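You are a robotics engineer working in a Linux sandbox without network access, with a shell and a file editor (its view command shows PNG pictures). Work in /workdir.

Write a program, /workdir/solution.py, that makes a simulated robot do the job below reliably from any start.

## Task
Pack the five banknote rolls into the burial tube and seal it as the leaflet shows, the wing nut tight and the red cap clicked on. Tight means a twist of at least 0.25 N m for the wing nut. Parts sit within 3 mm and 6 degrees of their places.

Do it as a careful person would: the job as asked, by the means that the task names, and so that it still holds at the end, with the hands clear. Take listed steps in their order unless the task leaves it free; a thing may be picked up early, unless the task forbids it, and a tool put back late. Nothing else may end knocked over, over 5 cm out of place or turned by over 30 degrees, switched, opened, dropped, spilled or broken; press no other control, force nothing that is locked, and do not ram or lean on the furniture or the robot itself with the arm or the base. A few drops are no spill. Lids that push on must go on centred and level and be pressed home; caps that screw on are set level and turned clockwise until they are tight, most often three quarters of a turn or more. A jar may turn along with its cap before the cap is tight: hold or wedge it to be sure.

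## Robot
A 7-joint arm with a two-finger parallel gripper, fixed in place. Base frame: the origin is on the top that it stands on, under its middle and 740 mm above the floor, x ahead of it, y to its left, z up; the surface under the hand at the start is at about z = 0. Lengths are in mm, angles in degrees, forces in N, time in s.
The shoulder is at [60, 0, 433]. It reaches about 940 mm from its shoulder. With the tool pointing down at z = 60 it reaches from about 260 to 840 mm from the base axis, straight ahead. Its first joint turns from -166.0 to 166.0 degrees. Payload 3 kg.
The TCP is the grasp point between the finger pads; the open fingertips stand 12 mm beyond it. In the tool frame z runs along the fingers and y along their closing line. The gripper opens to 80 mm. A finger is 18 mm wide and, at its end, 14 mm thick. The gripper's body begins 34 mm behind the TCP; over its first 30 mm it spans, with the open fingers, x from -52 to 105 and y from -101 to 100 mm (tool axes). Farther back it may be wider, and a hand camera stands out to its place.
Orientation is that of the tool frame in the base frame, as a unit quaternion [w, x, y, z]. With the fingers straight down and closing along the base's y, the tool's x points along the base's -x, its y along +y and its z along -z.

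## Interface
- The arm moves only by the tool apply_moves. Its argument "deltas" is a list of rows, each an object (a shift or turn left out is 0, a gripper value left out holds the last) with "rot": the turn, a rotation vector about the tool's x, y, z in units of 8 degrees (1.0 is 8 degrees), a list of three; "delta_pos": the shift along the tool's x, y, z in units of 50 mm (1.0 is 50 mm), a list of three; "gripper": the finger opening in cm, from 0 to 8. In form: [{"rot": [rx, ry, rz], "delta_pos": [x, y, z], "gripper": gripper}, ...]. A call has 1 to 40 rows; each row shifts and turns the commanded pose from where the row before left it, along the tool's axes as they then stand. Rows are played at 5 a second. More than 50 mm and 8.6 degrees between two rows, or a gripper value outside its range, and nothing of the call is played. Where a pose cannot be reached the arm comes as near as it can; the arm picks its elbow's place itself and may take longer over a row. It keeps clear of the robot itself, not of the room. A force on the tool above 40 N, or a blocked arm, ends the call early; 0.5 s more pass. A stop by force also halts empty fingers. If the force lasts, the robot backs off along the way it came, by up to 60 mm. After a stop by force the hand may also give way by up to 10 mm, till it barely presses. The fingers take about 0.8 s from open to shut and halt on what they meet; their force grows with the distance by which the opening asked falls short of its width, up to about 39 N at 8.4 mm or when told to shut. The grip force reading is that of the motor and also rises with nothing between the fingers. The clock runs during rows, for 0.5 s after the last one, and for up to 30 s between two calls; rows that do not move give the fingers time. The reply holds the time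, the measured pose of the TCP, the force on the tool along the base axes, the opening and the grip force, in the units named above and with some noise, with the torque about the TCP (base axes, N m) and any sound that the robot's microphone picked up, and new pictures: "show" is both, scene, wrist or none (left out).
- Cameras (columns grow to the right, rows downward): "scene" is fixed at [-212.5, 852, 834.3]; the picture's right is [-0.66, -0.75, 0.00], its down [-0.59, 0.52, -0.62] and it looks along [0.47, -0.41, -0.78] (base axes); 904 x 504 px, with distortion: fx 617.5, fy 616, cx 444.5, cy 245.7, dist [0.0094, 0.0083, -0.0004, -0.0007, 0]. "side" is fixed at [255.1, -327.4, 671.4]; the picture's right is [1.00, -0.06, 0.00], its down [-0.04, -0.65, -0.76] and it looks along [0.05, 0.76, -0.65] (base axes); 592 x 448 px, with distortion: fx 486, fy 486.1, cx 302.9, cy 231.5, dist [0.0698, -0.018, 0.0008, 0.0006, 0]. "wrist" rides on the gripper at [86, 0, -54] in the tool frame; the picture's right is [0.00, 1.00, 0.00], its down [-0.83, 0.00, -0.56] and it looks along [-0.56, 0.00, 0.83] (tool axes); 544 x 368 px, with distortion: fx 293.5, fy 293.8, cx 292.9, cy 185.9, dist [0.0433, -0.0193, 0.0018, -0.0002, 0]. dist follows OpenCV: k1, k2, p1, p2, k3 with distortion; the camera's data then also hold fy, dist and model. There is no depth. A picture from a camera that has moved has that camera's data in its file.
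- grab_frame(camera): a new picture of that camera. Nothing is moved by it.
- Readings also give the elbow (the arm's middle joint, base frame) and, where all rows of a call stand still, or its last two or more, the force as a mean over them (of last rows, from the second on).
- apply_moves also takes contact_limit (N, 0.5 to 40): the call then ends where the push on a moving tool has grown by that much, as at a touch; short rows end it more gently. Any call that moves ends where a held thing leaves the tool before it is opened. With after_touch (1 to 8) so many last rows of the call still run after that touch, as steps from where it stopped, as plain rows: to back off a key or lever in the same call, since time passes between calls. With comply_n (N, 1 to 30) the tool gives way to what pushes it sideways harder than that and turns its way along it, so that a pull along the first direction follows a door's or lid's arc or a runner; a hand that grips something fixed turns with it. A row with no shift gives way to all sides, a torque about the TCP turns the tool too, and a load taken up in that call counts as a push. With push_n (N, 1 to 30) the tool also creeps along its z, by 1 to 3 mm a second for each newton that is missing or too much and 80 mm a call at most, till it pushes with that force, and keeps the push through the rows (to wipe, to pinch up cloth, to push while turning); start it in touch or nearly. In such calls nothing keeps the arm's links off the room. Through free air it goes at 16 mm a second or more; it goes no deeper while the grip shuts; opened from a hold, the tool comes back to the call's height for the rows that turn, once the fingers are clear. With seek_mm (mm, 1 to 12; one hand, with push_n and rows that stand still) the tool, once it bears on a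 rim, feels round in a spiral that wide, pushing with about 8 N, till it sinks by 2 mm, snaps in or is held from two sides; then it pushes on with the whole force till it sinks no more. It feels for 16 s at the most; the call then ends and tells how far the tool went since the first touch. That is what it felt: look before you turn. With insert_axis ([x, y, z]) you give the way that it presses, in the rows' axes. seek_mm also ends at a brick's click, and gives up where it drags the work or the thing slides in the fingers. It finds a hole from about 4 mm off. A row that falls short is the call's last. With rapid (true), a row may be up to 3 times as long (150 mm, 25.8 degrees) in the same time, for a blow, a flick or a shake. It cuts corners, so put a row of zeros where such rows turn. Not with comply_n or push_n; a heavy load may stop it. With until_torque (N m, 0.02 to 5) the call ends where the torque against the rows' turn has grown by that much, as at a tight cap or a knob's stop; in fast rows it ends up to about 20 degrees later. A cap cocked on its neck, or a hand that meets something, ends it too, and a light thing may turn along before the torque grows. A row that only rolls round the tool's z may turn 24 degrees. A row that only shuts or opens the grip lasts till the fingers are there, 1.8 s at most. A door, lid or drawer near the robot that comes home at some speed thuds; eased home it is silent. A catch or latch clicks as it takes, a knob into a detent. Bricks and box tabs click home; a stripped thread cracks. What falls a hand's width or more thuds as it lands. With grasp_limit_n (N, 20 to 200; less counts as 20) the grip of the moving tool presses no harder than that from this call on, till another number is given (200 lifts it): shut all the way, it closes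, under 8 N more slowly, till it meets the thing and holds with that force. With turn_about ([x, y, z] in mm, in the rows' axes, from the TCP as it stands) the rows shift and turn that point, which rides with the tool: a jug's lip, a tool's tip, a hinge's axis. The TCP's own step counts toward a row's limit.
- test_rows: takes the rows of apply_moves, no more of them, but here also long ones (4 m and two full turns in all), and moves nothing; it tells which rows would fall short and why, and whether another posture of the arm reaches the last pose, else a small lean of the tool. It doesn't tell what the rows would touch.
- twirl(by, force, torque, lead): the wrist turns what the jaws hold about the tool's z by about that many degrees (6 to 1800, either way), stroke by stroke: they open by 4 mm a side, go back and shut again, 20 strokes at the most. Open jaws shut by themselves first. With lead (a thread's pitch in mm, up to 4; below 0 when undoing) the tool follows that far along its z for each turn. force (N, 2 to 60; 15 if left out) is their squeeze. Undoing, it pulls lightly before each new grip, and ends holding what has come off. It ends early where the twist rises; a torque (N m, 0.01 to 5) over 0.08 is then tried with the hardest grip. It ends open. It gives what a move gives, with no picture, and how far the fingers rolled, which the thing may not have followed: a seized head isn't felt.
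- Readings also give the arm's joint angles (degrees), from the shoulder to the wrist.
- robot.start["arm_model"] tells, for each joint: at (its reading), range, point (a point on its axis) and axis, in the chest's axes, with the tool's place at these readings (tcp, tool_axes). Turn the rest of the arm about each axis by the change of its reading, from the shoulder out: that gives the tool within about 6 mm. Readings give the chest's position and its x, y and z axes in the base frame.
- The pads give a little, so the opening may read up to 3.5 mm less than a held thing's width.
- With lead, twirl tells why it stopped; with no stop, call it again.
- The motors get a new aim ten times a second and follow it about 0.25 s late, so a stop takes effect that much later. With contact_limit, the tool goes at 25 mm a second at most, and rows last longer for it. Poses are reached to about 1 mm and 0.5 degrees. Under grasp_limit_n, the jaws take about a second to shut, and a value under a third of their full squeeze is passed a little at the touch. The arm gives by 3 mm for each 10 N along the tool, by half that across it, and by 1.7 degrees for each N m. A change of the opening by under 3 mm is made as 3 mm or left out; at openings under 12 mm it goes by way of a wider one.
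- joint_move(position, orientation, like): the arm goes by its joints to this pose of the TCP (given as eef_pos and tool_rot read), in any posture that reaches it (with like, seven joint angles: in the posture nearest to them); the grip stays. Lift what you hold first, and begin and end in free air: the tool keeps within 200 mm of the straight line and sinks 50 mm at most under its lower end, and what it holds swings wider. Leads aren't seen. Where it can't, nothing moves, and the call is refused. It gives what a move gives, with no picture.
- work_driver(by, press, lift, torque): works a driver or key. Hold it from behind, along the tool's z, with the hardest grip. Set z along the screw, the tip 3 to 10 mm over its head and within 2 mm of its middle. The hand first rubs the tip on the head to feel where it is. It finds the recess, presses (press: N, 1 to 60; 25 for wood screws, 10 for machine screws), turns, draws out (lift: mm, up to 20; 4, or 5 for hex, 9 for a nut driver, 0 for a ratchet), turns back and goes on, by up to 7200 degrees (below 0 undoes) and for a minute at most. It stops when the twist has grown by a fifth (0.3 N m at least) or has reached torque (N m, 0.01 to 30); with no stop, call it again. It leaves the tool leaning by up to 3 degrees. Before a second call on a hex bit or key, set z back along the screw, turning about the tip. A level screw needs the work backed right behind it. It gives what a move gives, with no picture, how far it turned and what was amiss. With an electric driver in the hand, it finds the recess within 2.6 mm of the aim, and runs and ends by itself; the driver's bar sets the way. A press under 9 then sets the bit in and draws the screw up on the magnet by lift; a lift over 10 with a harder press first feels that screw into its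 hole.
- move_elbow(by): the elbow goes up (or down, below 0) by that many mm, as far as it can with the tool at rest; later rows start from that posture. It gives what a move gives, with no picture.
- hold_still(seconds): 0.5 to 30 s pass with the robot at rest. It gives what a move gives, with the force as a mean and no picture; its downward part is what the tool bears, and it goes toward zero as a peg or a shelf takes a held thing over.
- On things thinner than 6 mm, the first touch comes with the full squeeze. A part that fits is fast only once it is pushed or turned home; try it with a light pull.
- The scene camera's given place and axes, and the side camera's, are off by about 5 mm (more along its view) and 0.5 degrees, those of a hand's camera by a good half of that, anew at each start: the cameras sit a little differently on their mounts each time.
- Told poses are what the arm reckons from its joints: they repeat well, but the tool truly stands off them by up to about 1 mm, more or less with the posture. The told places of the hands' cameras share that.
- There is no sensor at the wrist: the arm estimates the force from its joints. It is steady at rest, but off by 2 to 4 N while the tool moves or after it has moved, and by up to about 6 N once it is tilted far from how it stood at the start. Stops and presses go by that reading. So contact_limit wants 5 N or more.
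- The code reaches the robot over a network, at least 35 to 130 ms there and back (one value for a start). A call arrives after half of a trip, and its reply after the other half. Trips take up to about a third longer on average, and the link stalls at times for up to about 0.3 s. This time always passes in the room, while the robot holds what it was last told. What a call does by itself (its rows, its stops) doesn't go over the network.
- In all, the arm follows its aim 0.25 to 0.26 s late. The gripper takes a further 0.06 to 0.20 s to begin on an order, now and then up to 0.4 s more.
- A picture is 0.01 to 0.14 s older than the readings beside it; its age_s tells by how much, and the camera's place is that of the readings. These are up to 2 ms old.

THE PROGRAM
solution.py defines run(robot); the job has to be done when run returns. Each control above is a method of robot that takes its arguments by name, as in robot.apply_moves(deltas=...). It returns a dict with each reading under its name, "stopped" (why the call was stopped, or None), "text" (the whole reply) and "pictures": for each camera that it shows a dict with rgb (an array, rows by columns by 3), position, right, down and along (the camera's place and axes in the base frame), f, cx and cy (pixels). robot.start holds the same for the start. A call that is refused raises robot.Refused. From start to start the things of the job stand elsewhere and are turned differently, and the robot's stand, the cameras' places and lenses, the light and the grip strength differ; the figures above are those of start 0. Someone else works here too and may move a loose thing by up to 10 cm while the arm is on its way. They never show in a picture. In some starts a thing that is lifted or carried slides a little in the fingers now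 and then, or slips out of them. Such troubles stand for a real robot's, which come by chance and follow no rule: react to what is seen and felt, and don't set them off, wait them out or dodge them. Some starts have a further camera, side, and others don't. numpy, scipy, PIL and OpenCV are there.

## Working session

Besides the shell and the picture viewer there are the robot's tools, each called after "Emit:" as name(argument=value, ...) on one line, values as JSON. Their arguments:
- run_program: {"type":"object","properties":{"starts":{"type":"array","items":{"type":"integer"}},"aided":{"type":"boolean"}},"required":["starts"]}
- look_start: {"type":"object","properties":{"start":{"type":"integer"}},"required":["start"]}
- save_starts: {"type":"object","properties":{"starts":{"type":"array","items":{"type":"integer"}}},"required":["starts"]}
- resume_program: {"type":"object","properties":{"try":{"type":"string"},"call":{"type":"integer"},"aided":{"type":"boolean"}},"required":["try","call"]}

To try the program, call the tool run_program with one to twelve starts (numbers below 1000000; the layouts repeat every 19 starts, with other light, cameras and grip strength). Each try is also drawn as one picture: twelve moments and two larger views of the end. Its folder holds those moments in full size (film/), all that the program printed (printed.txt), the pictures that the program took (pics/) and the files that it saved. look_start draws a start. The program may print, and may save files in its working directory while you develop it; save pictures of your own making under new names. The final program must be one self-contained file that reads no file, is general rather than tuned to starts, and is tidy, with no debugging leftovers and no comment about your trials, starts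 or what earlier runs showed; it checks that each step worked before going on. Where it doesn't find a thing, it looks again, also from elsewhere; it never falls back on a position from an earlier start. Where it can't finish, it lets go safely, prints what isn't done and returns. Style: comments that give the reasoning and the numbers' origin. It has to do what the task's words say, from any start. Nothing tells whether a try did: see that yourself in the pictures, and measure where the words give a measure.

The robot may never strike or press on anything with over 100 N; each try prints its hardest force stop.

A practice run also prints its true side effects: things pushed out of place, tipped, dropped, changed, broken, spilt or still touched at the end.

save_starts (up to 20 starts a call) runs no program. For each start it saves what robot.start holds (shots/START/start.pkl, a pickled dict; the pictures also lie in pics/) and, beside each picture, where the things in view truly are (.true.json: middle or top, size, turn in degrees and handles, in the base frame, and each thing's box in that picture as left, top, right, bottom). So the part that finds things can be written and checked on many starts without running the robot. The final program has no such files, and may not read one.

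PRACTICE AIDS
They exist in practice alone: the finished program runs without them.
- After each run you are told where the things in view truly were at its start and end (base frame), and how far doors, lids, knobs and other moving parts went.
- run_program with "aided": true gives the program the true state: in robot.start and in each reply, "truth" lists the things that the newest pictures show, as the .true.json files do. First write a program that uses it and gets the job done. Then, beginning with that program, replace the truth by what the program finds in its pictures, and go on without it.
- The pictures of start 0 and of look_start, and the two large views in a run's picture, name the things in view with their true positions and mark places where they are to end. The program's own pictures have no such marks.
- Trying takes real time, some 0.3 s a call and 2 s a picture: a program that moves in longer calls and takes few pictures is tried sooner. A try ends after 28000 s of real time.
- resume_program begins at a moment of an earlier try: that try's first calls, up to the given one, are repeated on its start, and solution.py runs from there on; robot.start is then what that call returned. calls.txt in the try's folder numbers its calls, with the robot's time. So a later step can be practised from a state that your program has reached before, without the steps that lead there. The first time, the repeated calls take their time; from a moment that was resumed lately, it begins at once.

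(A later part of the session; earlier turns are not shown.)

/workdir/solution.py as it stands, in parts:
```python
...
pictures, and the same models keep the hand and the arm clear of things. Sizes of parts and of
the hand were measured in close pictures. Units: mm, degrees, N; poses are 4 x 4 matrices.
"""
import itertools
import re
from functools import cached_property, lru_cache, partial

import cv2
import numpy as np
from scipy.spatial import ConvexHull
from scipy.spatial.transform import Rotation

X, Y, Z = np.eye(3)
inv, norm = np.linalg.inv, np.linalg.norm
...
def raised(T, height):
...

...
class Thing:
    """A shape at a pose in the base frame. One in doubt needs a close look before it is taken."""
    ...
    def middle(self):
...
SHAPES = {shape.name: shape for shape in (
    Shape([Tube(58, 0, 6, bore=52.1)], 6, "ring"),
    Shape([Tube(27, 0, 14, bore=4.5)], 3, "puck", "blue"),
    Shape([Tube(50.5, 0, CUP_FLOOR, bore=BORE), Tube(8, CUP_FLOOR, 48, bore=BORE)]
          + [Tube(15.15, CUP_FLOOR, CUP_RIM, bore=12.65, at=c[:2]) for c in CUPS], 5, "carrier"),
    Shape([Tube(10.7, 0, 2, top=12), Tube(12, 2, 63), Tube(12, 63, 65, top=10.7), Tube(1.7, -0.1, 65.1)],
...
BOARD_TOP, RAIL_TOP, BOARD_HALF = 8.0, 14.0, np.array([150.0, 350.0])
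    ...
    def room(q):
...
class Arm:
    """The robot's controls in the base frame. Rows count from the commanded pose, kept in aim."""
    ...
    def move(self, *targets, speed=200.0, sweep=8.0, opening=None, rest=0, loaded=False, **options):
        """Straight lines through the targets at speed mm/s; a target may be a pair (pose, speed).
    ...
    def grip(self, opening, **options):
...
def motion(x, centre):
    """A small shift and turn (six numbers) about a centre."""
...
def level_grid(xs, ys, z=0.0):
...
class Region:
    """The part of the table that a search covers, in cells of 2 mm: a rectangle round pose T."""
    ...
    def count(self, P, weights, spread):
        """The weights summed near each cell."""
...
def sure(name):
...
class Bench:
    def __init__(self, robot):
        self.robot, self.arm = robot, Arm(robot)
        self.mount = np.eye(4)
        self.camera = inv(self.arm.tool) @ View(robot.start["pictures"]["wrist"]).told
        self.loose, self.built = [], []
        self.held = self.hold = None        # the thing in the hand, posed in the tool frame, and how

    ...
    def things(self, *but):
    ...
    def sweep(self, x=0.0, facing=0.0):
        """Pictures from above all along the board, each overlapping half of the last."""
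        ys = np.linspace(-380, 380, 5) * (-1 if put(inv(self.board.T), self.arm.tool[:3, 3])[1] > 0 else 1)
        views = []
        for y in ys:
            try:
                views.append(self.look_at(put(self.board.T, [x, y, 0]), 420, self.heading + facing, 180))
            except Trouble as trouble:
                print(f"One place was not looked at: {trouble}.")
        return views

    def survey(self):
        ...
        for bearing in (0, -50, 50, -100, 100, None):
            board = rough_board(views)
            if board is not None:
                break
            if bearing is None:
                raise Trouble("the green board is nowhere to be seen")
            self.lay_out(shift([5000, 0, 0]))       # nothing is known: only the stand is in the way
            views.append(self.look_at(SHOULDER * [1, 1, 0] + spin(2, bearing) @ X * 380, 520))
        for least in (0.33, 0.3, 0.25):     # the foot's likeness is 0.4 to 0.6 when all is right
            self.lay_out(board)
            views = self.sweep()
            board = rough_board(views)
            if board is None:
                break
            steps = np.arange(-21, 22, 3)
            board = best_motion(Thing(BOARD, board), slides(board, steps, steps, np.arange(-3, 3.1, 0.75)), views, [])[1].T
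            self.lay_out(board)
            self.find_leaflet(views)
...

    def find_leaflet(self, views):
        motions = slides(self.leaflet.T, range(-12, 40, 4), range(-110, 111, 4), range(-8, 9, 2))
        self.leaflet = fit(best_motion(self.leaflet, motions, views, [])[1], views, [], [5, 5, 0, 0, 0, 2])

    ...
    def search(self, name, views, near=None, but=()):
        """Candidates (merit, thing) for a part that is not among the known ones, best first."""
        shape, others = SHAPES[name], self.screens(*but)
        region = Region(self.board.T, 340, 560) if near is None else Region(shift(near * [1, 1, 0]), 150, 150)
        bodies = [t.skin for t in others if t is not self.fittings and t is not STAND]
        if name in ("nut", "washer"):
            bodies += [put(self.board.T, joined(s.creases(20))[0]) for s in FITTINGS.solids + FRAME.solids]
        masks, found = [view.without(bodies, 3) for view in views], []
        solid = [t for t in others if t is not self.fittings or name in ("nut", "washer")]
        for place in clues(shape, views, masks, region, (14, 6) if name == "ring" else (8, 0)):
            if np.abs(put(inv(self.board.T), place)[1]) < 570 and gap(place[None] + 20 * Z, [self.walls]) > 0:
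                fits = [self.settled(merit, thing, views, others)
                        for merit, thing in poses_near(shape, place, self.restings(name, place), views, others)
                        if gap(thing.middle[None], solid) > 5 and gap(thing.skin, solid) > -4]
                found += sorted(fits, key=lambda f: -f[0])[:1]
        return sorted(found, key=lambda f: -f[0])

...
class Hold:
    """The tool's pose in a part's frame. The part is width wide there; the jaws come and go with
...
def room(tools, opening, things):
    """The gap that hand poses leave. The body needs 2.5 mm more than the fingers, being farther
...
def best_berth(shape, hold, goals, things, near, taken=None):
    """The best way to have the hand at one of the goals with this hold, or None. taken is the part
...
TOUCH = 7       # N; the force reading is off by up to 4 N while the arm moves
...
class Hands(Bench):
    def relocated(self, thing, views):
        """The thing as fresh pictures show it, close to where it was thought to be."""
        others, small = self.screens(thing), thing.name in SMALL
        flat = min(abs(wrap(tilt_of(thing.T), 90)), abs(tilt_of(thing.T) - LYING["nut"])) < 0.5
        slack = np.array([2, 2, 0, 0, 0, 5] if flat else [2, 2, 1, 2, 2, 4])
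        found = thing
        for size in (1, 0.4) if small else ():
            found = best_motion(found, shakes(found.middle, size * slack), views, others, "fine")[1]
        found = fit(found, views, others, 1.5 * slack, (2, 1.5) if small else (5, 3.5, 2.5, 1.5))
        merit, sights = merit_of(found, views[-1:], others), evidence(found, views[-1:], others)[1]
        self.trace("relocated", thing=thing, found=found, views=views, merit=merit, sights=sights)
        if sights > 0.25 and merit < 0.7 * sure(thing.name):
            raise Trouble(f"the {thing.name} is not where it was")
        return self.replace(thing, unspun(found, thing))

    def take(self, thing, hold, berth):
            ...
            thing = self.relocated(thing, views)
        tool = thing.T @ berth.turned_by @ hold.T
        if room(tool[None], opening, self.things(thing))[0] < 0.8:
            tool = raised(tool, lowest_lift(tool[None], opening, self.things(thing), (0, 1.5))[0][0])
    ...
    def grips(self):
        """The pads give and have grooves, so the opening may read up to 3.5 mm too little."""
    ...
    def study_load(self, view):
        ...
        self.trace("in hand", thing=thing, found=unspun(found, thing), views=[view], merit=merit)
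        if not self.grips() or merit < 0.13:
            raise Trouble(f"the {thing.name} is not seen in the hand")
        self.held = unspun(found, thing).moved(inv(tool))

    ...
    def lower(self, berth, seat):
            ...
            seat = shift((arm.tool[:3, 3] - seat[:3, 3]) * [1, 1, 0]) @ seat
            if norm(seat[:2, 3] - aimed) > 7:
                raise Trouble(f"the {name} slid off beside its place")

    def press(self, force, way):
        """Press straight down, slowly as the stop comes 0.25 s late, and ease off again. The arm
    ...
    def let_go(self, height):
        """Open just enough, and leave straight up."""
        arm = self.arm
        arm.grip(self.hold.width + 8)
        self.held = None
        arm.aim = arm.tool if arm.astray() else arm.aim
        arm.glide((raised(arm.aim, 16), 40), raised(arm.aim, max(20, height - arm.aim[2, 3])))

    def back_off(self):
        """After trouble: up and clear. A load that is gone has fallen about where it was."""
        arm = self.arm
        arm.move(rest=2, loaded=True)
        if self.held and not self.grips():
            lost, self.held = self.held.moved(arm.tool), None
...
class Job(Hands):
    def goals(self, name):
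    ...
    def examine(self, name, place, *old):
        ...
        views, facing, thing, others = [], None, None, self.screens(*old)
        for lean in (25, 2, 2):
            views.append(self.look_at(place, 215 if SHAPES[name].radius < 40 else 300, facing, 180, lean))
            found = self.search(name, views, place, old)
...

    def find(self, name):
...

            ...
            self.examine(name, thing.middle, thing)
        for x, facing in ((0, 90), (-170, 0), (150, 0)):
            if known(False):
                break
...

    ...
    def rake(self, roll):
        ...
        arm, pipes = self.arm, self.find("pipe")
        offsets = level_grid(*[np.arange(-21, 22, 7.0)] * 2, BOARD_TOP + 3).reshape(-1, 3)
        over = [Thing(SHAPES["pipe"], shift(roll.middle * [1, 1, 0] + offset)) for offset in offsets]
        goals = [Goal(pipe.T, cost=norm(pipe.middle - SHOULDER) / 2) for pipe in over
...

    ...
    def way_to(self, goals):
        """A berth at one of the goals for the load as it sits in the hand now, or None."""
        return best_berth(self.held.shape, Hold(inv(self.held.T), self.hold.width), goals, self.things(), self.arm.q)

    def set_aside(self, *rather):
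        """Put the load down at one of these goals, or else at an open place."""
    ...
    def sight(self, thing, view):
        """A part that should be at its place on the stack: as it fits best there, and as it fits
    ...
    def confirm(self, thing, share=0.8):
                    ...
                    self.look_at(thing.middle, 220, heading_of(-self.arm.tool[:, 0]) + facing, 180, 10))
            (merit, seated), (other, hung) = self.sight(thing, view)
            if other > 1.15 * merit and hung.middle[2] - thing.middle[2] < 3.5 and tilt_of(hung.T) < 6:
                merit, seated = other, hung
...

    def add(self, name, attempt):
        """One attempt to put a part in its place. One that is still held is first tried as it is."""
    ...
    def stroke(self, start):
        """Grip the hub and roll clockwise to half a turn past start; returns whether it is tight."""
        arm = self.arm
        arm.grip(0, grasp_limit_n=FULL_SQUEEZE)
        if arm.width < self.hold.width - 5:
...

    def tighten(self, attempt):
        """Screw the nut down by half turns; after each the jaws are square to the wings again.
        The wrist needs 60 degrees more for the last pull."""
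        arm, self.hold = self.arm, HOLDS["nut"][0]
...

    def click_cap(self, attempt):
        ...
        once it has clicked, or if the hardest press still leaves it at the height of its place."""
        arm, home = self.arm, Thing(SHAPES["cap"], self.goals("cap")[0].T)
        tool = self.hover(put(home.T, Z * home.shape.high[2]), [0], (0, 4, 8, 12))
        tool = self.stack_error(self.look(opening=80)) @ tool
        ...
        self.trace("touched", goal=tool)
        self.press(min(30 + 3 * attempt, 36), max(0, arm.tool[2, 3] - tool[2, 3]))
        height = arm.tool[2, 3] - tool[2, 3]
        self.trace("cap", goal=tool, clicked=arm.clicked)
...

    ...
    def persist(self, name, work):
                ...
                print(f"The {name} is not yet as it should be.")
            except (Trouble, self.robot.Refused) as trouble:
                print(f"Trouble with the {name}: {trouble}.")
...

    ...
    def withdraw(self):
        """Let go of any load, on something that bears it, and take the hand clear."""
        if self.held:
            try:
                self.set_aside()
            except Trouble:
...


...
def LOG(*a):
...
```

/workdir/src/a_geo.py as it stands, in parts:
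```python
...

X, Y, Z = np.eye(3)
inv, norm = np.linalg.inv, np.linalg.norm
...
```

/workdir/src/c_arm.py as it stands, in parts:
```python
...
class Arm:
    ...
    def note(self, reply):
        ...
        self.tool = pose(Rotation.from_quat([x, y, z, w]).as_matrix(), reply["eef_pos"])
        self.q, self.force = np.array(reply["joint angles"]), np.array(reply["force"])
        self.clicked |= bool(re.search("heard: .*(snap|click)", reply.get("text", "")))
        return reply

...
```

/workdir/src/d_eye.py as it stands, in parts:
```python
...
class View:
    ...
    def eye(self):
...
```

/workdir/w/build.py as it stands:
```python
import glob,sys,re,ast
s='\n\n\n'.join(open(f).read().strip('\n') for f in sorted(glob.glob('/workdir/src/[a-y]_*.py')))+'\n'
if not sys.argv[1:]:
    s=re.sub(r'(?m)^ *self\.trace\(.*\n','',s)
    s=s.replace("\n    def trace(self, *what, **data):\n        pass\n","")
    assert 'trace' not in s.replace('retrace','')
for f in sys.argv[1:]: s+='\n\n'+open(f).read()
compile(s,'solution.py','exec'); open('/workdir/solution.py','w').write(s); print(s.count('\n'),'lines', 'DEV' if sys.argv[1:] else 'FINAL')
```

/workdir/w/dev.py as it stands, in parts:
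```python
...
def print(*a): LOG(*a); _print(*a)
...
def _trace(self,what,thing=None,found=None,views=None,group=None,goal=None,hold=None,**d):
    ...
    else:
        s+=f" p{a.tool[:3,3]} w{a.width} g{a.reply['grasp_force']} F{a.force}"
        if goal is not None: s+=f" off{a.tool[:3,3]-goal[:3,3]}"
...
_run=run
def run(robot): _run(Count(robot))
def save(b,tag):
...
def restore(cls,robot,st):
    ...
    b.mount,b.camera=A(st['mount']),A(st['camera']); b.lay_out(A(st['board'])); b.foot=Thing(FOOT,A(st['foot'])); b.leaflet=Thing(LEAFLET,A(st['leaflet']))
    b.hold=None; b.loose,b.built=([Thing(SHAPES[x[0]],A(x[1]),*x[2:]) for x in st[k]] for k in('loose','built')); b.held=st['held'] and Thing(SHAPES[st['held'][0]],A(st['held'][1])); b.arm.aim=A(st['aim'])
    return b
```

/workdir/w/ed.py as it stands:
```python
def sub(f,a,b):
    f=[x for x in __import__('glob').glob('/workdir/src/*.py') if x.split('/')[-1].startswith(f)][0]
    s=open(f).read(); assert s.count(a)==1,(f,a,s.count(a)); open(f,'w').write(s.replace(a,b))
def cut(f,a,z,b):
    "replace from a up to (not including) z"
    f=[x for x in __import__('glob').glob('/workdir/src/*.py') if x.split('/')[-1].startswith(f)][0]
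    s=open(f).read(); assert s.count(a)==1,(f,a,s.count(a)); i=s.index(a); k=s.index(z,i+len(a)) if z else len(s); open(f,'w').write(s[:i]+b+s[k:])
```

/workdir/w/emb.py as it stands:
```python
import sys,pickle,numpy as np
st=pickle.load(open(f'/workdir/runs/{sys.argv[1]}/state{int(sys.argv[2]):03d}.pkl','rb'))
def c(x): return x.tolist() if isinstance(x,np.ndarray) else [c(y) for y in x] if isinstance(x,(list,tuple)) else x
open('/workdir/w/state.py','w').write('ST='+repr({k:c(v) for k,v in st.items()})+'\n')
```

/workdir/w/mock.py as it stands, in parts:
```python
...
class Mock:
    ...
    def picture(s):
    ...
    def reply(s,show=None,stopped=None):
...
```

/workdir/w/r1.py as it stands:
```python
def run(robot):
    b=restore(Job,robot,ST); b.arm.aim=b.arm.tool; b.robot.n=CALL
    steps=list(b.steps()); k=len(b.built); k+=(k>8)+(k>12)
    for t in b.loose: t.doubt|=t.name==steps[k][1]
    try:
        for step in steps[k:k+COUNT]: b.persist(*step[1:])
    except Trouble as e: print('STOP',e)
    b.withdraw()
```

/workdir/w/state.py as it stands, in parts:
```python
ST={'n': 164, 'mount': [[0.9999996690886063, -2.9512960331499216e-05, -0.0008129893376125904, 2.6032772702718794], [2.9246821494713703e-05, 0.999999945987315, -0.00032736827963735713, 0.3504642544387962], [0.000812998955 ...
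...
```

```bash
cd /workdir; cat > w/t2.py <<'E'
import sys; sys.path.insert(0,'w')
from ed import *
sub('a_',"""the hand were measured in close pictures. Units: mm, degrees, N; poses are 4 x 4 matrices.
""","""the hand were measured in close pictures. Units: mm, degrees, N; poses are 4 x 4 matrices.

Four kinds of numbers recur:
- A slack (three shifts, three turns) says how far a thing may be off before it is fitted. It
  follows from what is known of it: a part on the board can only slide and turn, for example.
- Reaches are the pixels within which an edge is sought, from wide to narrow. The first covers the
  slack; the last, 1.5, is about the blur of a picture.
- Costs weigh one choice against another. A point stands for about 5 degrees of joint motion.
- Speeds (mm/s) are 60 to 200 in free air, 25 near things, and 6 to 12 where contact is expected:
  the arm stops 0.25 s late, and 12 mm/s keeps that within 3 mm, or 10 N.
""")
sub('f_',"""        self.robot, self.arm = robot, Arm(robot)
""","""        self.robot, self.arm = robot, Arm(robot)
        # What a step may end in: a failed check, a refused call, or a fit with nothing to go on.
        self.mishaps = (Trouble, robot.Refused, ValueError, cv2.error)
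""")
sub('i_',"except (Trouble, self.robot.Refused) as trouble:","except self.mishaps as trouble:")
sub('i_',"""        return best_berth(self.held.shape, Hold(inv(self.held.T), self.hold.width), goals, self.things(), self.arm.q)
""","""        hold = Hold(inv(self.held.T), self.hold.width)
        return best_berth(self.held.shape, hold, goals, self.things(), self.arm.q)
""")
cut('i_',"""        if self.held:
            try:
                self.set_aside()""","""def run(robot)""","""        arm = self.arm
        if self.held:
            try:
                self.set_aside()
            except self.mishaps:        # then straight down, till it is borne
                arm.move(raised(arm.tool, -arm.tool[2, 3]), speed=25, contact_limit=TOUCH)
                arm.grip(self.hold.width + 8)
        arm.move((raised(arm.tool, 16), 40), raised(arm.tool, 60), speed=100)


""")
sub('i_',"""    except Trouble as trouble:
        print(f"Stopped""","""    except job.mishaps as trouble:
        print(f"Stopped""")
sub('i_',"""        arm, home = self.arm, Thing(SHAPES["cap"], self.goals("cap")[0].T)
""","""        if self.built[-1].name != "cap" and not self.add("cap", attempt):
            return False
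        arm, home = self.arm, Thing(SHAPES["cap"], self.goals("cap")[0].T)
""")
sub('i_',"""        self.press(min(30 + 3 * attempt, 36), max(0, arm.tool[2, 3] - tool[2, 3]))
""","""        force = min(30 + 3 * attempt, 36)       # the arm stops by itself at 40 N
        self.press(force, max(0, arm.tool[2, 3] - tool[2, 3]))
""")
sub('i_',"""    def tighten(self, attempt):""","""    def tighten(self, _attempt):""")
sub('i_',"""        for lean in (25, 2, 2):
            views.append(""","""        for lean in (25, 2, 2):     # from 215 mm a pixel is 0.7 mm; the big parts need a wider view
            views.append(""")
sub('i_',"""        for x, facing in ((0, 90), (-170, 0), (150, 0)):
""","""        for x, facing in ((0, 90), (-170, 0), (150, 0)):       # the board's middle and its long edges
""")
sub('i_',"""        offsets = level_grid(*[np.arange(-21, 22, 7.0)] * 2, BOARD_TOP + 3).reshape(-1, 3)
""","""        # The pipe's bore is 104 mm and a roll 65 mm long, so it may be about 20 mm off centre.
        offsets = level_grid(*[np.arange(-21, 22, 7.0)] * 2, BOARD_TOP + 3).reshape(-1, 3)
""")
sub('i_',"""            (merit, seated), (other, hung) = self.sight(thing, view)
""","""            # The hanging fit has more freedom, so it has to be better by 15 % to count. If it ends
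            # within the place's tolerance all the same, it is just the better fit of a seated part.
            (merit, seated), (other, hung) = self.sight(thing, view)
""")
sub('i_',"""        \"\"\"Grip the hub and roll clockwise to half a turn past start; returns whether it is tight.\"\"\"
""","""        \"\"\"Grip the hub and roll clockwise to half a turn past start; returns whether it is tight.
        The torque stop lies above the reading's noise, and each stop is checked by pulling on.\"\"\"
""")
sub('i_',"""        \"\"\"Screw the nut down by half turns; after each the jaws are square to the wings again.
        The wrist needs 60 degrees more for the last pull.\"\"\"""","""        \"\"\"Screw the nut down by half turns; after each the jaws are square to the wings again.
        The wrist needs 60 degrees more for the last pull. The nut counts as tight only if it is
        also seen down on the washer, since a crossed thread would resist as well.\"\"\"""")
sub('h_',"""        if sights > 0.25 and merit < 0.7 * sure(thing.name):
""","""        if sights > 0.25 and merit < 0.7 * sure(thing.name):      # a mostly hidden thing tells nothing
""")
sub('h_',"""        tool = thing.T @ berth.turned_by @ hold.T
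        if room(""","""        # The plan left 1.5 mm of room; the fresh look may use up part of that.
        tool = thing.T @ berth.turned_by @ hold.T
        if room(""")
sub('h_',"""        if not self.grips() or merit < 0.13:
""","""        if not self.grips() or merit < 0.13:        # low, as the fingers hide much of it
""")
sub('h_',"""            if norm(seat[:2, 3] - aimed) > 7:
""","""            if norm(seat[:2, 3] - aimed) > 7:       # more than two spirals of 3 mm
""")
sub('h_',"""        \"\"\"Open just enough, and leave straight up.\"\"\"""","""        \"\"\"Open by 4 mm a side, which frees the pads, and leave straight up.\"\"\"""")
sub('f_',"""        for least in (0.33, 0.3, 0.25):     # the foot's likeness is 0.4 to 0.6 when all is right
""","""        for least in (0.33, 0.3, 0.25):     # a true fit of the foot has a likeness of 0.4 to 0.6
""")
sub('f_',"""    def find_leaflet(self, views):
""","""    def find_leaflet(self, views):
        \"\"\"The leaflet stands behind the board, but not always at its middle.\"\"\"
""")
sub('f_',"""        region = Region(self.board.T, 340, 560) if near is None""","""        # A thing may have been moved by 10 cm, and one that fell may have rolled a little farther.
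        region = Region(self.board.T, 340, 560) if near is None""")
E
python3 w/t2.py; sed -i 's/b.hold=None; b.loose/b.mishaps=(Trouble,robot.Refused); b.hold=None; b.loose/' w/dev.py
python3 w/build.py; grep -n '.\{111,\}' solution.py; cat > w/lint.py <<'E'
import ast,builtins,collections,re
s=open('/workdir/solution.py').read(); t=ast.parse(s)
names=collections.Counter(re.findall(r'[A-Za-z_]\w*',re.sub(r'#.*','',s)))
for n in ast.walk(t):
    if isinstance(n,(ast.FunctionDef,ast.ClassDef)) and names[n.name]<2 and not n.name.startswith('__'): print('unused def',n.name)
    if isinstance(n,ast.FunctionDef):
        st={x.id for x in ast.walk(n) if isinstance(x,ast.Name) and isinstance(x.ctx,ast.Store)}|{a.arg for a in n.args.args}
        ld={x.id for x in ast.walk(n) if isinstance(x,ast.Name) and isinstance(x.ctx,ast.Load)}
        u=[x for x in st-ld if not x.startswith('_') and x!='self']
        if u: print('unused local',n.name,u)
for n in t.body:
    if isinstance(n,ast.Assign):
        for x in ast.walk(n):
            if isinstance(x,ast.Name) and isinstance(x.ctx,ast.Store) and names[x.id]<2: print('unused const',x.id)
for a in set(re.findall(r'self\.(\w+)',s)):
    if len(re.findall(r'\.'+a+r'\b',s))<2 and not re.search(r'def '+a+r'\b',s): print('attr once',a)
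E
python3 w/lint.py; grep -n -i "start [0-9]\|trial\|debug\|truth\|aided\|earlier" solution.py
```

```text
2212 lines FINAL
unused local limbs ['pitch', 'eye']
unused const Y
attr once force
1828:            if thing:       # what the earlier looks made of it stays in the running
```

```bash
cd /workdir; export OMP_NUM_THREADS=1 OPENBLAS_NUM_THREADS=1; python3 - <<'E'
import sys; sys.path.insert(0,'w')
from ed import *
sub('c_','''        self.q, self.force = np.array(reply["joint angles"]), np.array(reply["force"])
''','''        self.q = np.array(reply["joint angles"])
''')
sub('a_','X, Y, Z = np.eye(3)','X, Z = np.eye(3)[::2]')
E
sed -i "s/F{a.force}/F{np.array(a.reply['force'])}/" w/dev.py; grep -n '\bY\b' src/*.py w/lib.py w/mock.py w/dev.py w/po.py w/pr.py | head; cat w/lib.py | head -20; (timeout 500 python3 w/mock.py 14 2>&1 | tail -8 | cut -c1-220) & (timeout 500 python3 w/po.py 3 3f 2>&1 | tail -8 | cut -c1-220); wait
```

```text
import glob,sys,os,json,pickle,time
sys.path.insert(0,'/workdir/w')
for _f in sorted(glob.glob('/workdir/src/[a-y]_*.py')): exec(compile(open(_f).read(),_f,'exec'))
np.set_printoptions(precision=2,suppress=True,linewidth=200)
from mos import mos
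def pic(f):
    d=json.load(open(f[:-4]+'.json')); d['rgb']=cv2.imread(f)[:,:,::-1].copy(); return d
def rundir(n): return glob.glob(f'/workdir/runs/{n:03d}_*')[0]
def wpic(run,n,cam='wrist'): return pic(f'{rundir(run)}/pics/{n:03d}_{cam}.png')
def draw(view,things,others=(),zoom=None,size=440,label='',sc=1.5,mask=False):
    im=(255*(view.rgb[:,:,::-1]/255.)**.75).astype(np.uint8)
    if mask: im[view.clear==0]//=2
    uvs=[view.pixels(view.outline(t,[o for o in list(others)+list(things) if o is not t])[0]) for t in things]
    if zoom is not None:
        u=view.pixels(put(zoom.T,zoom.shape.skin)).clip(0,view.size); m=(u.min(0)+u.max(0))/2; s=size/2/((u.max(0)-u.min(0)).max()/2+10); W=(size,size); o=size/2-s*m
    else: s=sc; o=np.zeros(2); W=tuple((view.size*s).astype(int))
    im=cv2.warpAffine(im,np.array([[s,0,o[0]],[0,s,o[1]]]),W,flags=cv2.INTER_CUBIC)
    for k,uv in enumerate(uvs):
        for u in uv*s+o: cv2.circle(im,(int(u[0]*16),int(u[1]*16)),12,[(0,0,255),(0,255,255),(255,0,255),(255,255,0)][k%4],-1,cv2.LINE_AA,4)
    cv2.putText(im,label,(3,14),0,.5,(0,255,255),1); return im
The cap is not yet as it should be.
The cap is not yet as it should be.
The tube is packed and sealed.
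end 418 calls 145 s [('ring', 0.0, 0.0, 10.0), ('puck', 0.0, 0.0, 24.0), ('carrier', 0.0, 0.0, 38.0), ('roll', 35.0, 0.0, 42.0), ('roll', 11.0, -33.0, 42.0), ('roll', -28.0, 21.0, 42.0), ('roll', -28.0, -20.0, 42.0), ('r
3 ; ring 43 c13/19 f18; puck RE-10 c91/31[route 3 0s][route 3 1s] 38 c16/39 f54 (18s); carrier 43 c10/14 f10; rollL 44 c11/80 (10s); rollL 44 c22/28 (12s); rollL 24 c12/18; rollL 24 c15/12; rollL -42* c83/29; roll; pipe 
3f ; ring 43 c13/19 f18; puck RE-10 c91/31[route 3 0s][route 3 1s] 38 c16/39 f54 (19s); carrier 43 c10/14 f10; rollL 44 c11/80; rollL 44 c22/28; rollL 24 c12/18; rollL 24 c15/12; rollL RE-90* c20/42[route 3 0s] f6 -42* c
```

```bash
cd /workdir; python3 w/emb.py 020_start83 210; echo "CALL=210; COUNT=3" >> w/state.py; python3 w/build.py w/dev.py w/state.py w/r1.py; python3 - <<'E'
exec(open('/workdir/w/state.py').read()); print([b[0] for b in ST['built']],[(b[0],b[2]) for b in ST['loose']])
E
```

```text
2310 lines DEVTraceback (most recent call last):
  File "<stdin>", line 1, in <module>
  File "<string>", line 1, in <module>
NameError: name 'np' is not defined
```

```bash
cd /workdir; python3 - <<'E'
import numpy as np
exec(open('/workdir/w/state.py').read()); print([b[0] for b in ST['built']],[(b[0],b[2]) for b in ST['loose']])
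E
```

```text
['ring', 'puck', 'carrier', 'roll', 'roll', 'roll', 'roll'] [('pipe', np.False_), ('lid', np.False_), ('cap', True), ('washer', True), ('nut', True), ('roll', False)]
```

Emit:
resume_program(try="020_start83", call=210, aided=true)

```text
start 83: the program ran to its end; ended at 696 s after 115 calls; force stops 0; side effects: none; picture: runs/025_start83/film.png
truly, at the start (base frame, mm): seal ring middle [388.0, 560.0, 17.0], turned -90.0 degrees; drying puck middle [233.0, 464.0, 15.0], turned -40.0 degrees; roll carrier middle [240.0, 570.0, 32.0], turned -90.0 degrees; orange banknote roll middle [425.0, 729.0, 41.0], turned 170.0 degrees; orange banknote roll middle [455.0, 661.0, 41.0], turned -3.0 degrees; orange banknote roll middle [295.0, 737.0, 41.0], turned 123.0 degrees; orange banknote roll middle [132.0, 699.0, 12.0], turned -91.0 degrees; orange banknote roll middle [215.0, 801.0, 12.0], turned 0.0 degrees; drain pipe middle [388.0, 240.0, 63.0], turned -90.0 degrees; tube lid middle [240.0, 225.0, 24.0], turned -90.0 degrees; sealing washer middle [386.0, 47.0, 11.0], turned 30.0 degrees; wing nut middle [450.0, 39.0, 14.0], turned -110.0 degrees; rod cap middle [293.0, 60.0, 16.0], turned -101.0 degrees; burial tube leaflet middle [583.0, 400.0, 133.0], turned -90.0 degrees; tube foot middle [348.0, 400.0, 101.0], turned -90.0 degrees; green parts board middle [318.0, 400.0, 8.0], turned -90.0 degrees
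truly, at the end (base frame, mm): seal ring middle [348.0, 400.0, 21.0], turned -89.0 degrees; drying puck middle [348.0, 399.0, 39.0], turned -31.0 degrees; roll carrier middle [347.0, 399.0, 70.0], turned -163.0 degrees; orange banknote roll middle [358.0, 432.0, 83.0], turned -32.0 degrees; orange banknote roll middle [317.0, 379.0, 83.0], turned 7.0 degrees; orange banknote roll middle [357.0, 366.0, 83.0], turned -148.0 degrees; orange banknote roll middle [319.0, 419.0, 83.0], turned 53.0 degrees; orange banknote roll middle [381.0, 399.0, 83.0], turned 129.0 degrees; drain pipe middle [347.0, 400.0, 79.0], turned -81.0 degrees; tube lid middle [240.0, 225.0, 24.0], turned -90.0 degrees; sealing washer middle [386.0, 47.0, 11.0], turned 30.0 degrees; wing nut middle [450.0, 39.0, 14.0], turned -110.0 degrees; rod cap middle [294.0, 60.0, 15.0], turned -26.0 degrees; tube foot middle [347.0, 400.0, 101.0], turned -90.0 degrees; burial tube leaflet middle [583.0, 400.0, 133.0], turned -90.0 degrees; green parts board middle [318.0, 400.0, 8.0], turned -90.0 degrees
Trouble with the roll: the hand did not arrive (stopped in row 7: the held thing left the tool; the commanded pose is now the measured one).
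```

```bash
cd /workdir; cut -c1-200 runs/025_start83/log.txt | grep -v "stack\|ends" | head -60
```

```text
#212 432s examined roll d[ 0.1 -0.6 -0. ] r[-0.1  0.2 -0.2] E[ 0.1 -1.2 -0.1] t90/90 merit=0.44
#215 440s examined roll d[ 0.2  0.  -0. ] r[-0.   0.1 -0.7] E[ 0.1 -0.5 -0.1] t90/90 merit=0.39
#215 440s rake p[389.8 756.4 148.6] w80.1 g0.1 F[ 0.4  0.8 -1.4] take=21.58 leave=35.14 lean=43 w=3.0
#218 463s relocated pipe d[-0.1  0.4  0. ] r[ 0. -0. -0.] E[-0.6 -0.1  0. ] t0/0 merit=0.65 sights=0.89
#220 465s relocated pipe d[0.1 0.1 0. ] r[ 0. -0. -0.] E[-0.5  0.   0. ] t0/0 merit=0.6 sights=0.75
#223 469s gripped p[416.6 195.1 114.9] w3.9 g41.8 F[-0.4 -0.4  1.4] off[-0.2  0.  -0.2] 
   #224 STOP apply_moves: stopped in row 7: the held thing left the tool; the commanded pose is now the measured one
Trouble with the roll: the hand did not arrive (stopped in row 7: the held thing left the tool; the commanded pose is now the measured one).
#229 481s examined roll d[-0.3 -0.2  0. ] r[-0.2  0.4  0.5] E[-0.2 -0.7 -0.1] t90/90 merit=0.45
#231 487s examined roll d[-0.1  0.   0. ] r[ 0.  -0.   0.1] E[ 0.1 -0.4 -0.1] t90/90 merit=0.42
#233 494s examined pipe d[ 49.7 -70.7  -0.3] r[ -0.1   0.3 -29.9] E[-0.4 -0.4  0. ] t0/0 merit=0.61
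#235 497s examined pipe d[ 49.8 -71.   -0.3] r[ -0.1   0.3 -29.9] E[-0.3 -0.8  0. ] t0/0 merit=0.61
#235 497s rake p[382.5 222.7 259.3] w0.0 g31.9 F[-1.1 -0.7 -2.8] take=13.51 leave=34.45 lean=38 w=3.0
#237 516s relocated pipe d[-0.   0.1  0. ] r[-0.  0. -0.] E[-0.4 -0.7  0. ] t0/0 merit=0.63 sights=0.9
#239 518s relocated pipe d[ 0.1 -0.   0. ] r[0. 0. 0.] E[-0.3 -0.7  0. ] t0/0 merit=0.56 sights=0.83
#242 522s gripped p[412.2 217.4 115.3] w3.9 g42.1 F[ 0.1 -1.3  2.3] off[ 0.   0.3 -0.1] 
#246 531s in hand pipe d[-0.7 -1.1 -0.3] r[0.1 0.5 0. ] E[-0.9 -0.6 -0.5] t1/0 merit=0.43
#249 544s raked p[344.4 763.5 118.6] w3.9 g41.8 F[-1.9 -1.  -2.7] way=[-120.    0.    0.]
#253 554s in hand pipe d[-0.4  0.4  0.5] r[0.4 0.2 0. ] E[-0.5 -0.2 -0.4] t1/0 merit=0.49
   #255 STOP apply_moves: stopped in row 10: the force on the tool changed by as much as was asked; the commanded pose now lies on the row's line, as far along as the tool got
#255 559s lowered p[411.9 216.3 115.4] w3.9 g41.6 F[-0.3  0.   1.3] off[0.3 0.4 0.2] lift=0.0
#259 566s examined roll d[10.2 -7.4 -0. ] r[ -0.    0.1 -20.8] E[ 0.3 -0.9 -0.1] t90/90 merit=0.44
#261 569s examined roll d[10.2 -7.1 -0. ] r[ -0.    0.2 -20.9] E[ 0.3 -0.6 -0.1] t90/90 merit=0.4
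#261 569s restage p[265.6 774.2 148.5] w11.1 g0.0 F[-1.3 -1.4 -1.8] place=[235.4 353.3  20. ] take=54.59 leave=109.02 lean=-116 w=24.0
#263 580s relocated roll d[-0.3  1.4  0. ] r[ 0.  -0.   0.4] E[-0.   0.8 -0.1] t90/90 merit=0.57 sights=0.44
#265 582s relocated roll d[-0.1 -0.6  0. ] r[ 0.  -0.  -0.2] E[-0.1  0.2 -0.1] t90/90 merit=0.54 sights=1.0
#268 587s gripped p[319.  790.8  21.6] w22.8 g24.2 F[ 0.3 -0.2 -0.8] off[ 0.2 -0.5 -0.2] 
#272 595s in hand roll d[-0.  -0.3  0.7] r[-0.  -0.  -0.1] E[-0.  -0.9 -0.1] t90/90 merit=0.6
#274 599s lowered p[204.7 367.8  33.2] w22.8 g25.1 F[-1.2  0.  -1. ] off[0.1 0.3 4.7] lift=4.5
#276 602s plan roll p[203.7 367.3 168.2] w31.8 g0.0 F[-3.5 -3.  -1.6] take=35.26 leave=36.18 lean=-52 w=24.0
#279 611s relocated roll d[-0.6 -0.7  0. ] r[ 0.   0.  -0.1] E[-0.4 -0.2 -0. ] t90/90 merit=0.36 sights=1.0
#281 612s relocated roll d[-0.1 -0.1  0. ] r[-0.   0.   0.1] E[-0.5 -0.3 -0. ] t90/90 merit=0.41 sights=1.0
#284 617s gripped p[186.7 380.1  25.4] w23.1 g24.4 F[ 0.4 -0.1 -2.3] off[-0.6  0.3  0. ] 
#288 626s in hand roll d[-0.1 -0.  -1.1] r[-0.1  0.5  0. ] E[-0.3 -0.6  0.6] t0/0 merit=0.39
#290 629s in hand roll d[ 0.3  0.3 -0. ] r[ 0.3 -0.1  0. ] E[0.2 0.3 0.7] t1/0 merit=0.4
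#290 629s cups carrier d[-0. -0.  0.] r[-0. -0. -0.] E[-0.2 -0.8  0.8] t0/0 like=0.36 sights=0.62 off=-0.92
#292 632s lowered p[360.1 436.5 115.6] w23.1 g24.3 F[ 0.   0.3 -1.2] off[0.5 0.3 9. ] lift=8.25
#294 634s cups carrier d[-0.  -0.5  0. ] r[0.  0.  0.4] E[-0.3 -1.5  0.7] t0/0 like=0.31 sights=0.6 off=-0.55
#297 638s placed roll d[-0.4 -1.6  0.4] r[ 0.   0.  -0.2] E[-0.8 -2.3 -0.4] t0/0 merit=0.0 sights=0.0 free=0.0 dz=4.0 tilt=0.07
#299 642s placed roll d[-0.2 -0.1  0.8] r[-0.1  0.  -0.2] E[-0.5 -0.8 -0. ] t0/0 merit=0.48 sights=0.78 free=0.39 dz=-2.2 tilt=6.86
== roll at call 299
#302 647s cups carrier d[0.  0.2 0. ] r[ 0.  -0.  -0.3] E[-0.5 -0.4 -0.3] t0/0 like=0.33 sights=0.49 off=-0.84
#302 647s square p[336.3 436.9 236.5] w79.8 g0.0 F[ 1.3  0.5 -1. ] off=-0.84
== roll at call 302
#304 650s examined pipe d[-0.   0.3  0. ] r[  0.  -0. -30.] E[-0.4 -0.4  0. ] t0/0 merit=0.64
#306 654s examined pipe d[-0.1 -0.2 -0. ] r[ -0.   0. -30.] E[-0.4 -0.9  0. ] t0/0 merit=0.61
#306 654s plan pipe p[382.5 222.8 259.4] w79.8 g0.1 F[-2.1 -0.9 -1.2] take=15.05 leave=12.13 lean=43 w=3.0
#308 664s relocated pipe d[0.1 0.4 0. ] r[-0. -0. -0.] E[-0.4 -0.5  0. ] t0/0 merit=0.64 sights=0.89
#310 666s relocated pipe d[0.  0.1 0. ] r[-0. -0. -0.] E[-0.3 -0.4  0. ] t0/0 merit=0.59 sights=0.75
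#313 670s gripped p[439.5 116.3 114.9] w3.9 g41.5 F[-1.4 -0.8 -0.3] off[-0.1  0.3 -0.2] 
#316 676s in hand pipe d[ 1.1 -0.8 -0.6] r[-0.4  0.1  0. ] E[-0.1 -0.2 -0.2] t0/0 merit=0.41
#318 678s in hand pipe d[ 0.2 -0.3 -0.1] r[-0.1 -0.  -0. ] E[ 0.1  0.2 -0.7] t0/0 merit=0.47
   #321 STOP apply_moves: stopped in row 2: the force on the tool changed by as much as was asked; the commanded pose now lies on the row's line, as far along as the tool got
#321 690s lowered p[348.5 347.1 131. ] w3.9 g41.7 F[-1.4 -2.8  1.1] off[-0.2  0.2 -0.8] lift=0.0
#324 694s placed pipe d[-0.8 -0.1 -0.8] r[-0.1 -0.2 -0. ] E[-0.5 -0.5 -0.9] t0/0 merit=0.64 sights=0.69 free=0.65 dz=-0.18 tilt=0.2
== pipe at call 324
```

```bash
cd /workdir; python3 - <<'E'
import glob,re,collections
C=collections.Counter(); L=collections.Counter()
for f in sorted(glob.glob('runs/0[12]*/log.txt')):
    if f[5:8] in('022',): continue
    name=None; out=[]; n=0
    for l in open(f):
        m=re.search(r'relocated (\w+)',l)
        if m: name=m[1]
        if ' gripped ' in l: C[name]+=1; n+=1
        if 'left the tool' in l and 'STOP' in l: L[name]+=1; out.append((name,n))
    if out: print(f[5:-8],out)
print({k:(L[k],C[k]) for k in C})
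E
```

```text
017_start24 [('roll', 10)]
017_start30 [('roll', 7)]
019_start58 [('roll', 8), ('nut', 16), ('cap', 18)]
019_start60 [('washer', 13)]
019_start67 [('ring', 1)]
019_start68 [('roll', 7), ('lid', 12)]
019_start69 [('carrier', 4)]
019_start75 [('carrier', 3), ('roll', 8), ('washer', 14)]
020_start77 [('roll', 11)]
020_start80 [('roll', 7), ('roll', 10), ('lid', 14)]
020_start83 [('roll', 7)]
023_start100 [('roll', 10)]
023_start102 [('washer', 12)]
023_start111 [('roll', 5)]
023_start96 [('roll', 6)]
024_start95 [('pipe', 1)]
025_start83 [('pipe', 1)]
{'ring': (1, 66), 'puck': (0, 83), 'carrier': (2, 64), 'roll': (12, 374), 'pipe': (2, 59), 'lid': (2, 55), 'washer': (3, 57), 'nut': (1, 53), 'cap': (1, 53)}
```

```bash
cd /workdir; cp -r src w/src_026; python3 w/build.py; python3 w/lint.py; grep -c "ST=\|pickle\|open(\|LOG(" solution.py; tail -32 solution.py; md5sum solution.py; ls runs | sed 's/.*start//' | sort -n | uniq | tail -5
```

```text
2212 lines FINAL
unused local limbs ['pitch', 'eye']
0
        for name in ["ring", "puck", "carrier"] + ["roll"] * 5 + ["pipe", "lid", "washer", "nut", "cap"]:
            if name == "pipe":
                yield "square the carrier", "roll", self.square_carrier
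            yield f"put the {name} on", name, partial(self.add, name)
            if name == "nut":
                yield "tighten the nut", name, self.tighten
        yield "click the cap home", "cap", self.click_cap

    def withdraw(self):
        """Let go of any load, on something that bears it, and take the hand clear."""
        arm = self.arm
        if self.held:
            try:
                self.set_aside()
            except self.mishaps:        # then straight down, till it is borne
                arm.move(raised(arm.tool, -arm.tool[2, 3]), speed=25, contact_limit=TOUCH)
                arm.grip(self.hold.width + 8)
        arm.move((raised(arm.tool, 16), 40), raised(arm.tool, 60), speed=100)


def run(robot):
    job = Job(robot)
    steps = list(job.steps())
    try:
        job.survey()
        while steps:
            job.persist(*steps[0][1:])
            steps.pop(0)
        print("The tube is packed and sealed.")
    except job.mishaps as trouble:
        print(f"Stopped: {trouble}. Not done: {', '.join(step[0] for step in steps)}.")
    job.withdraw()
861e2cfb41533207407d0a0dda04e997  solution.py
102
103
104
105
111
```

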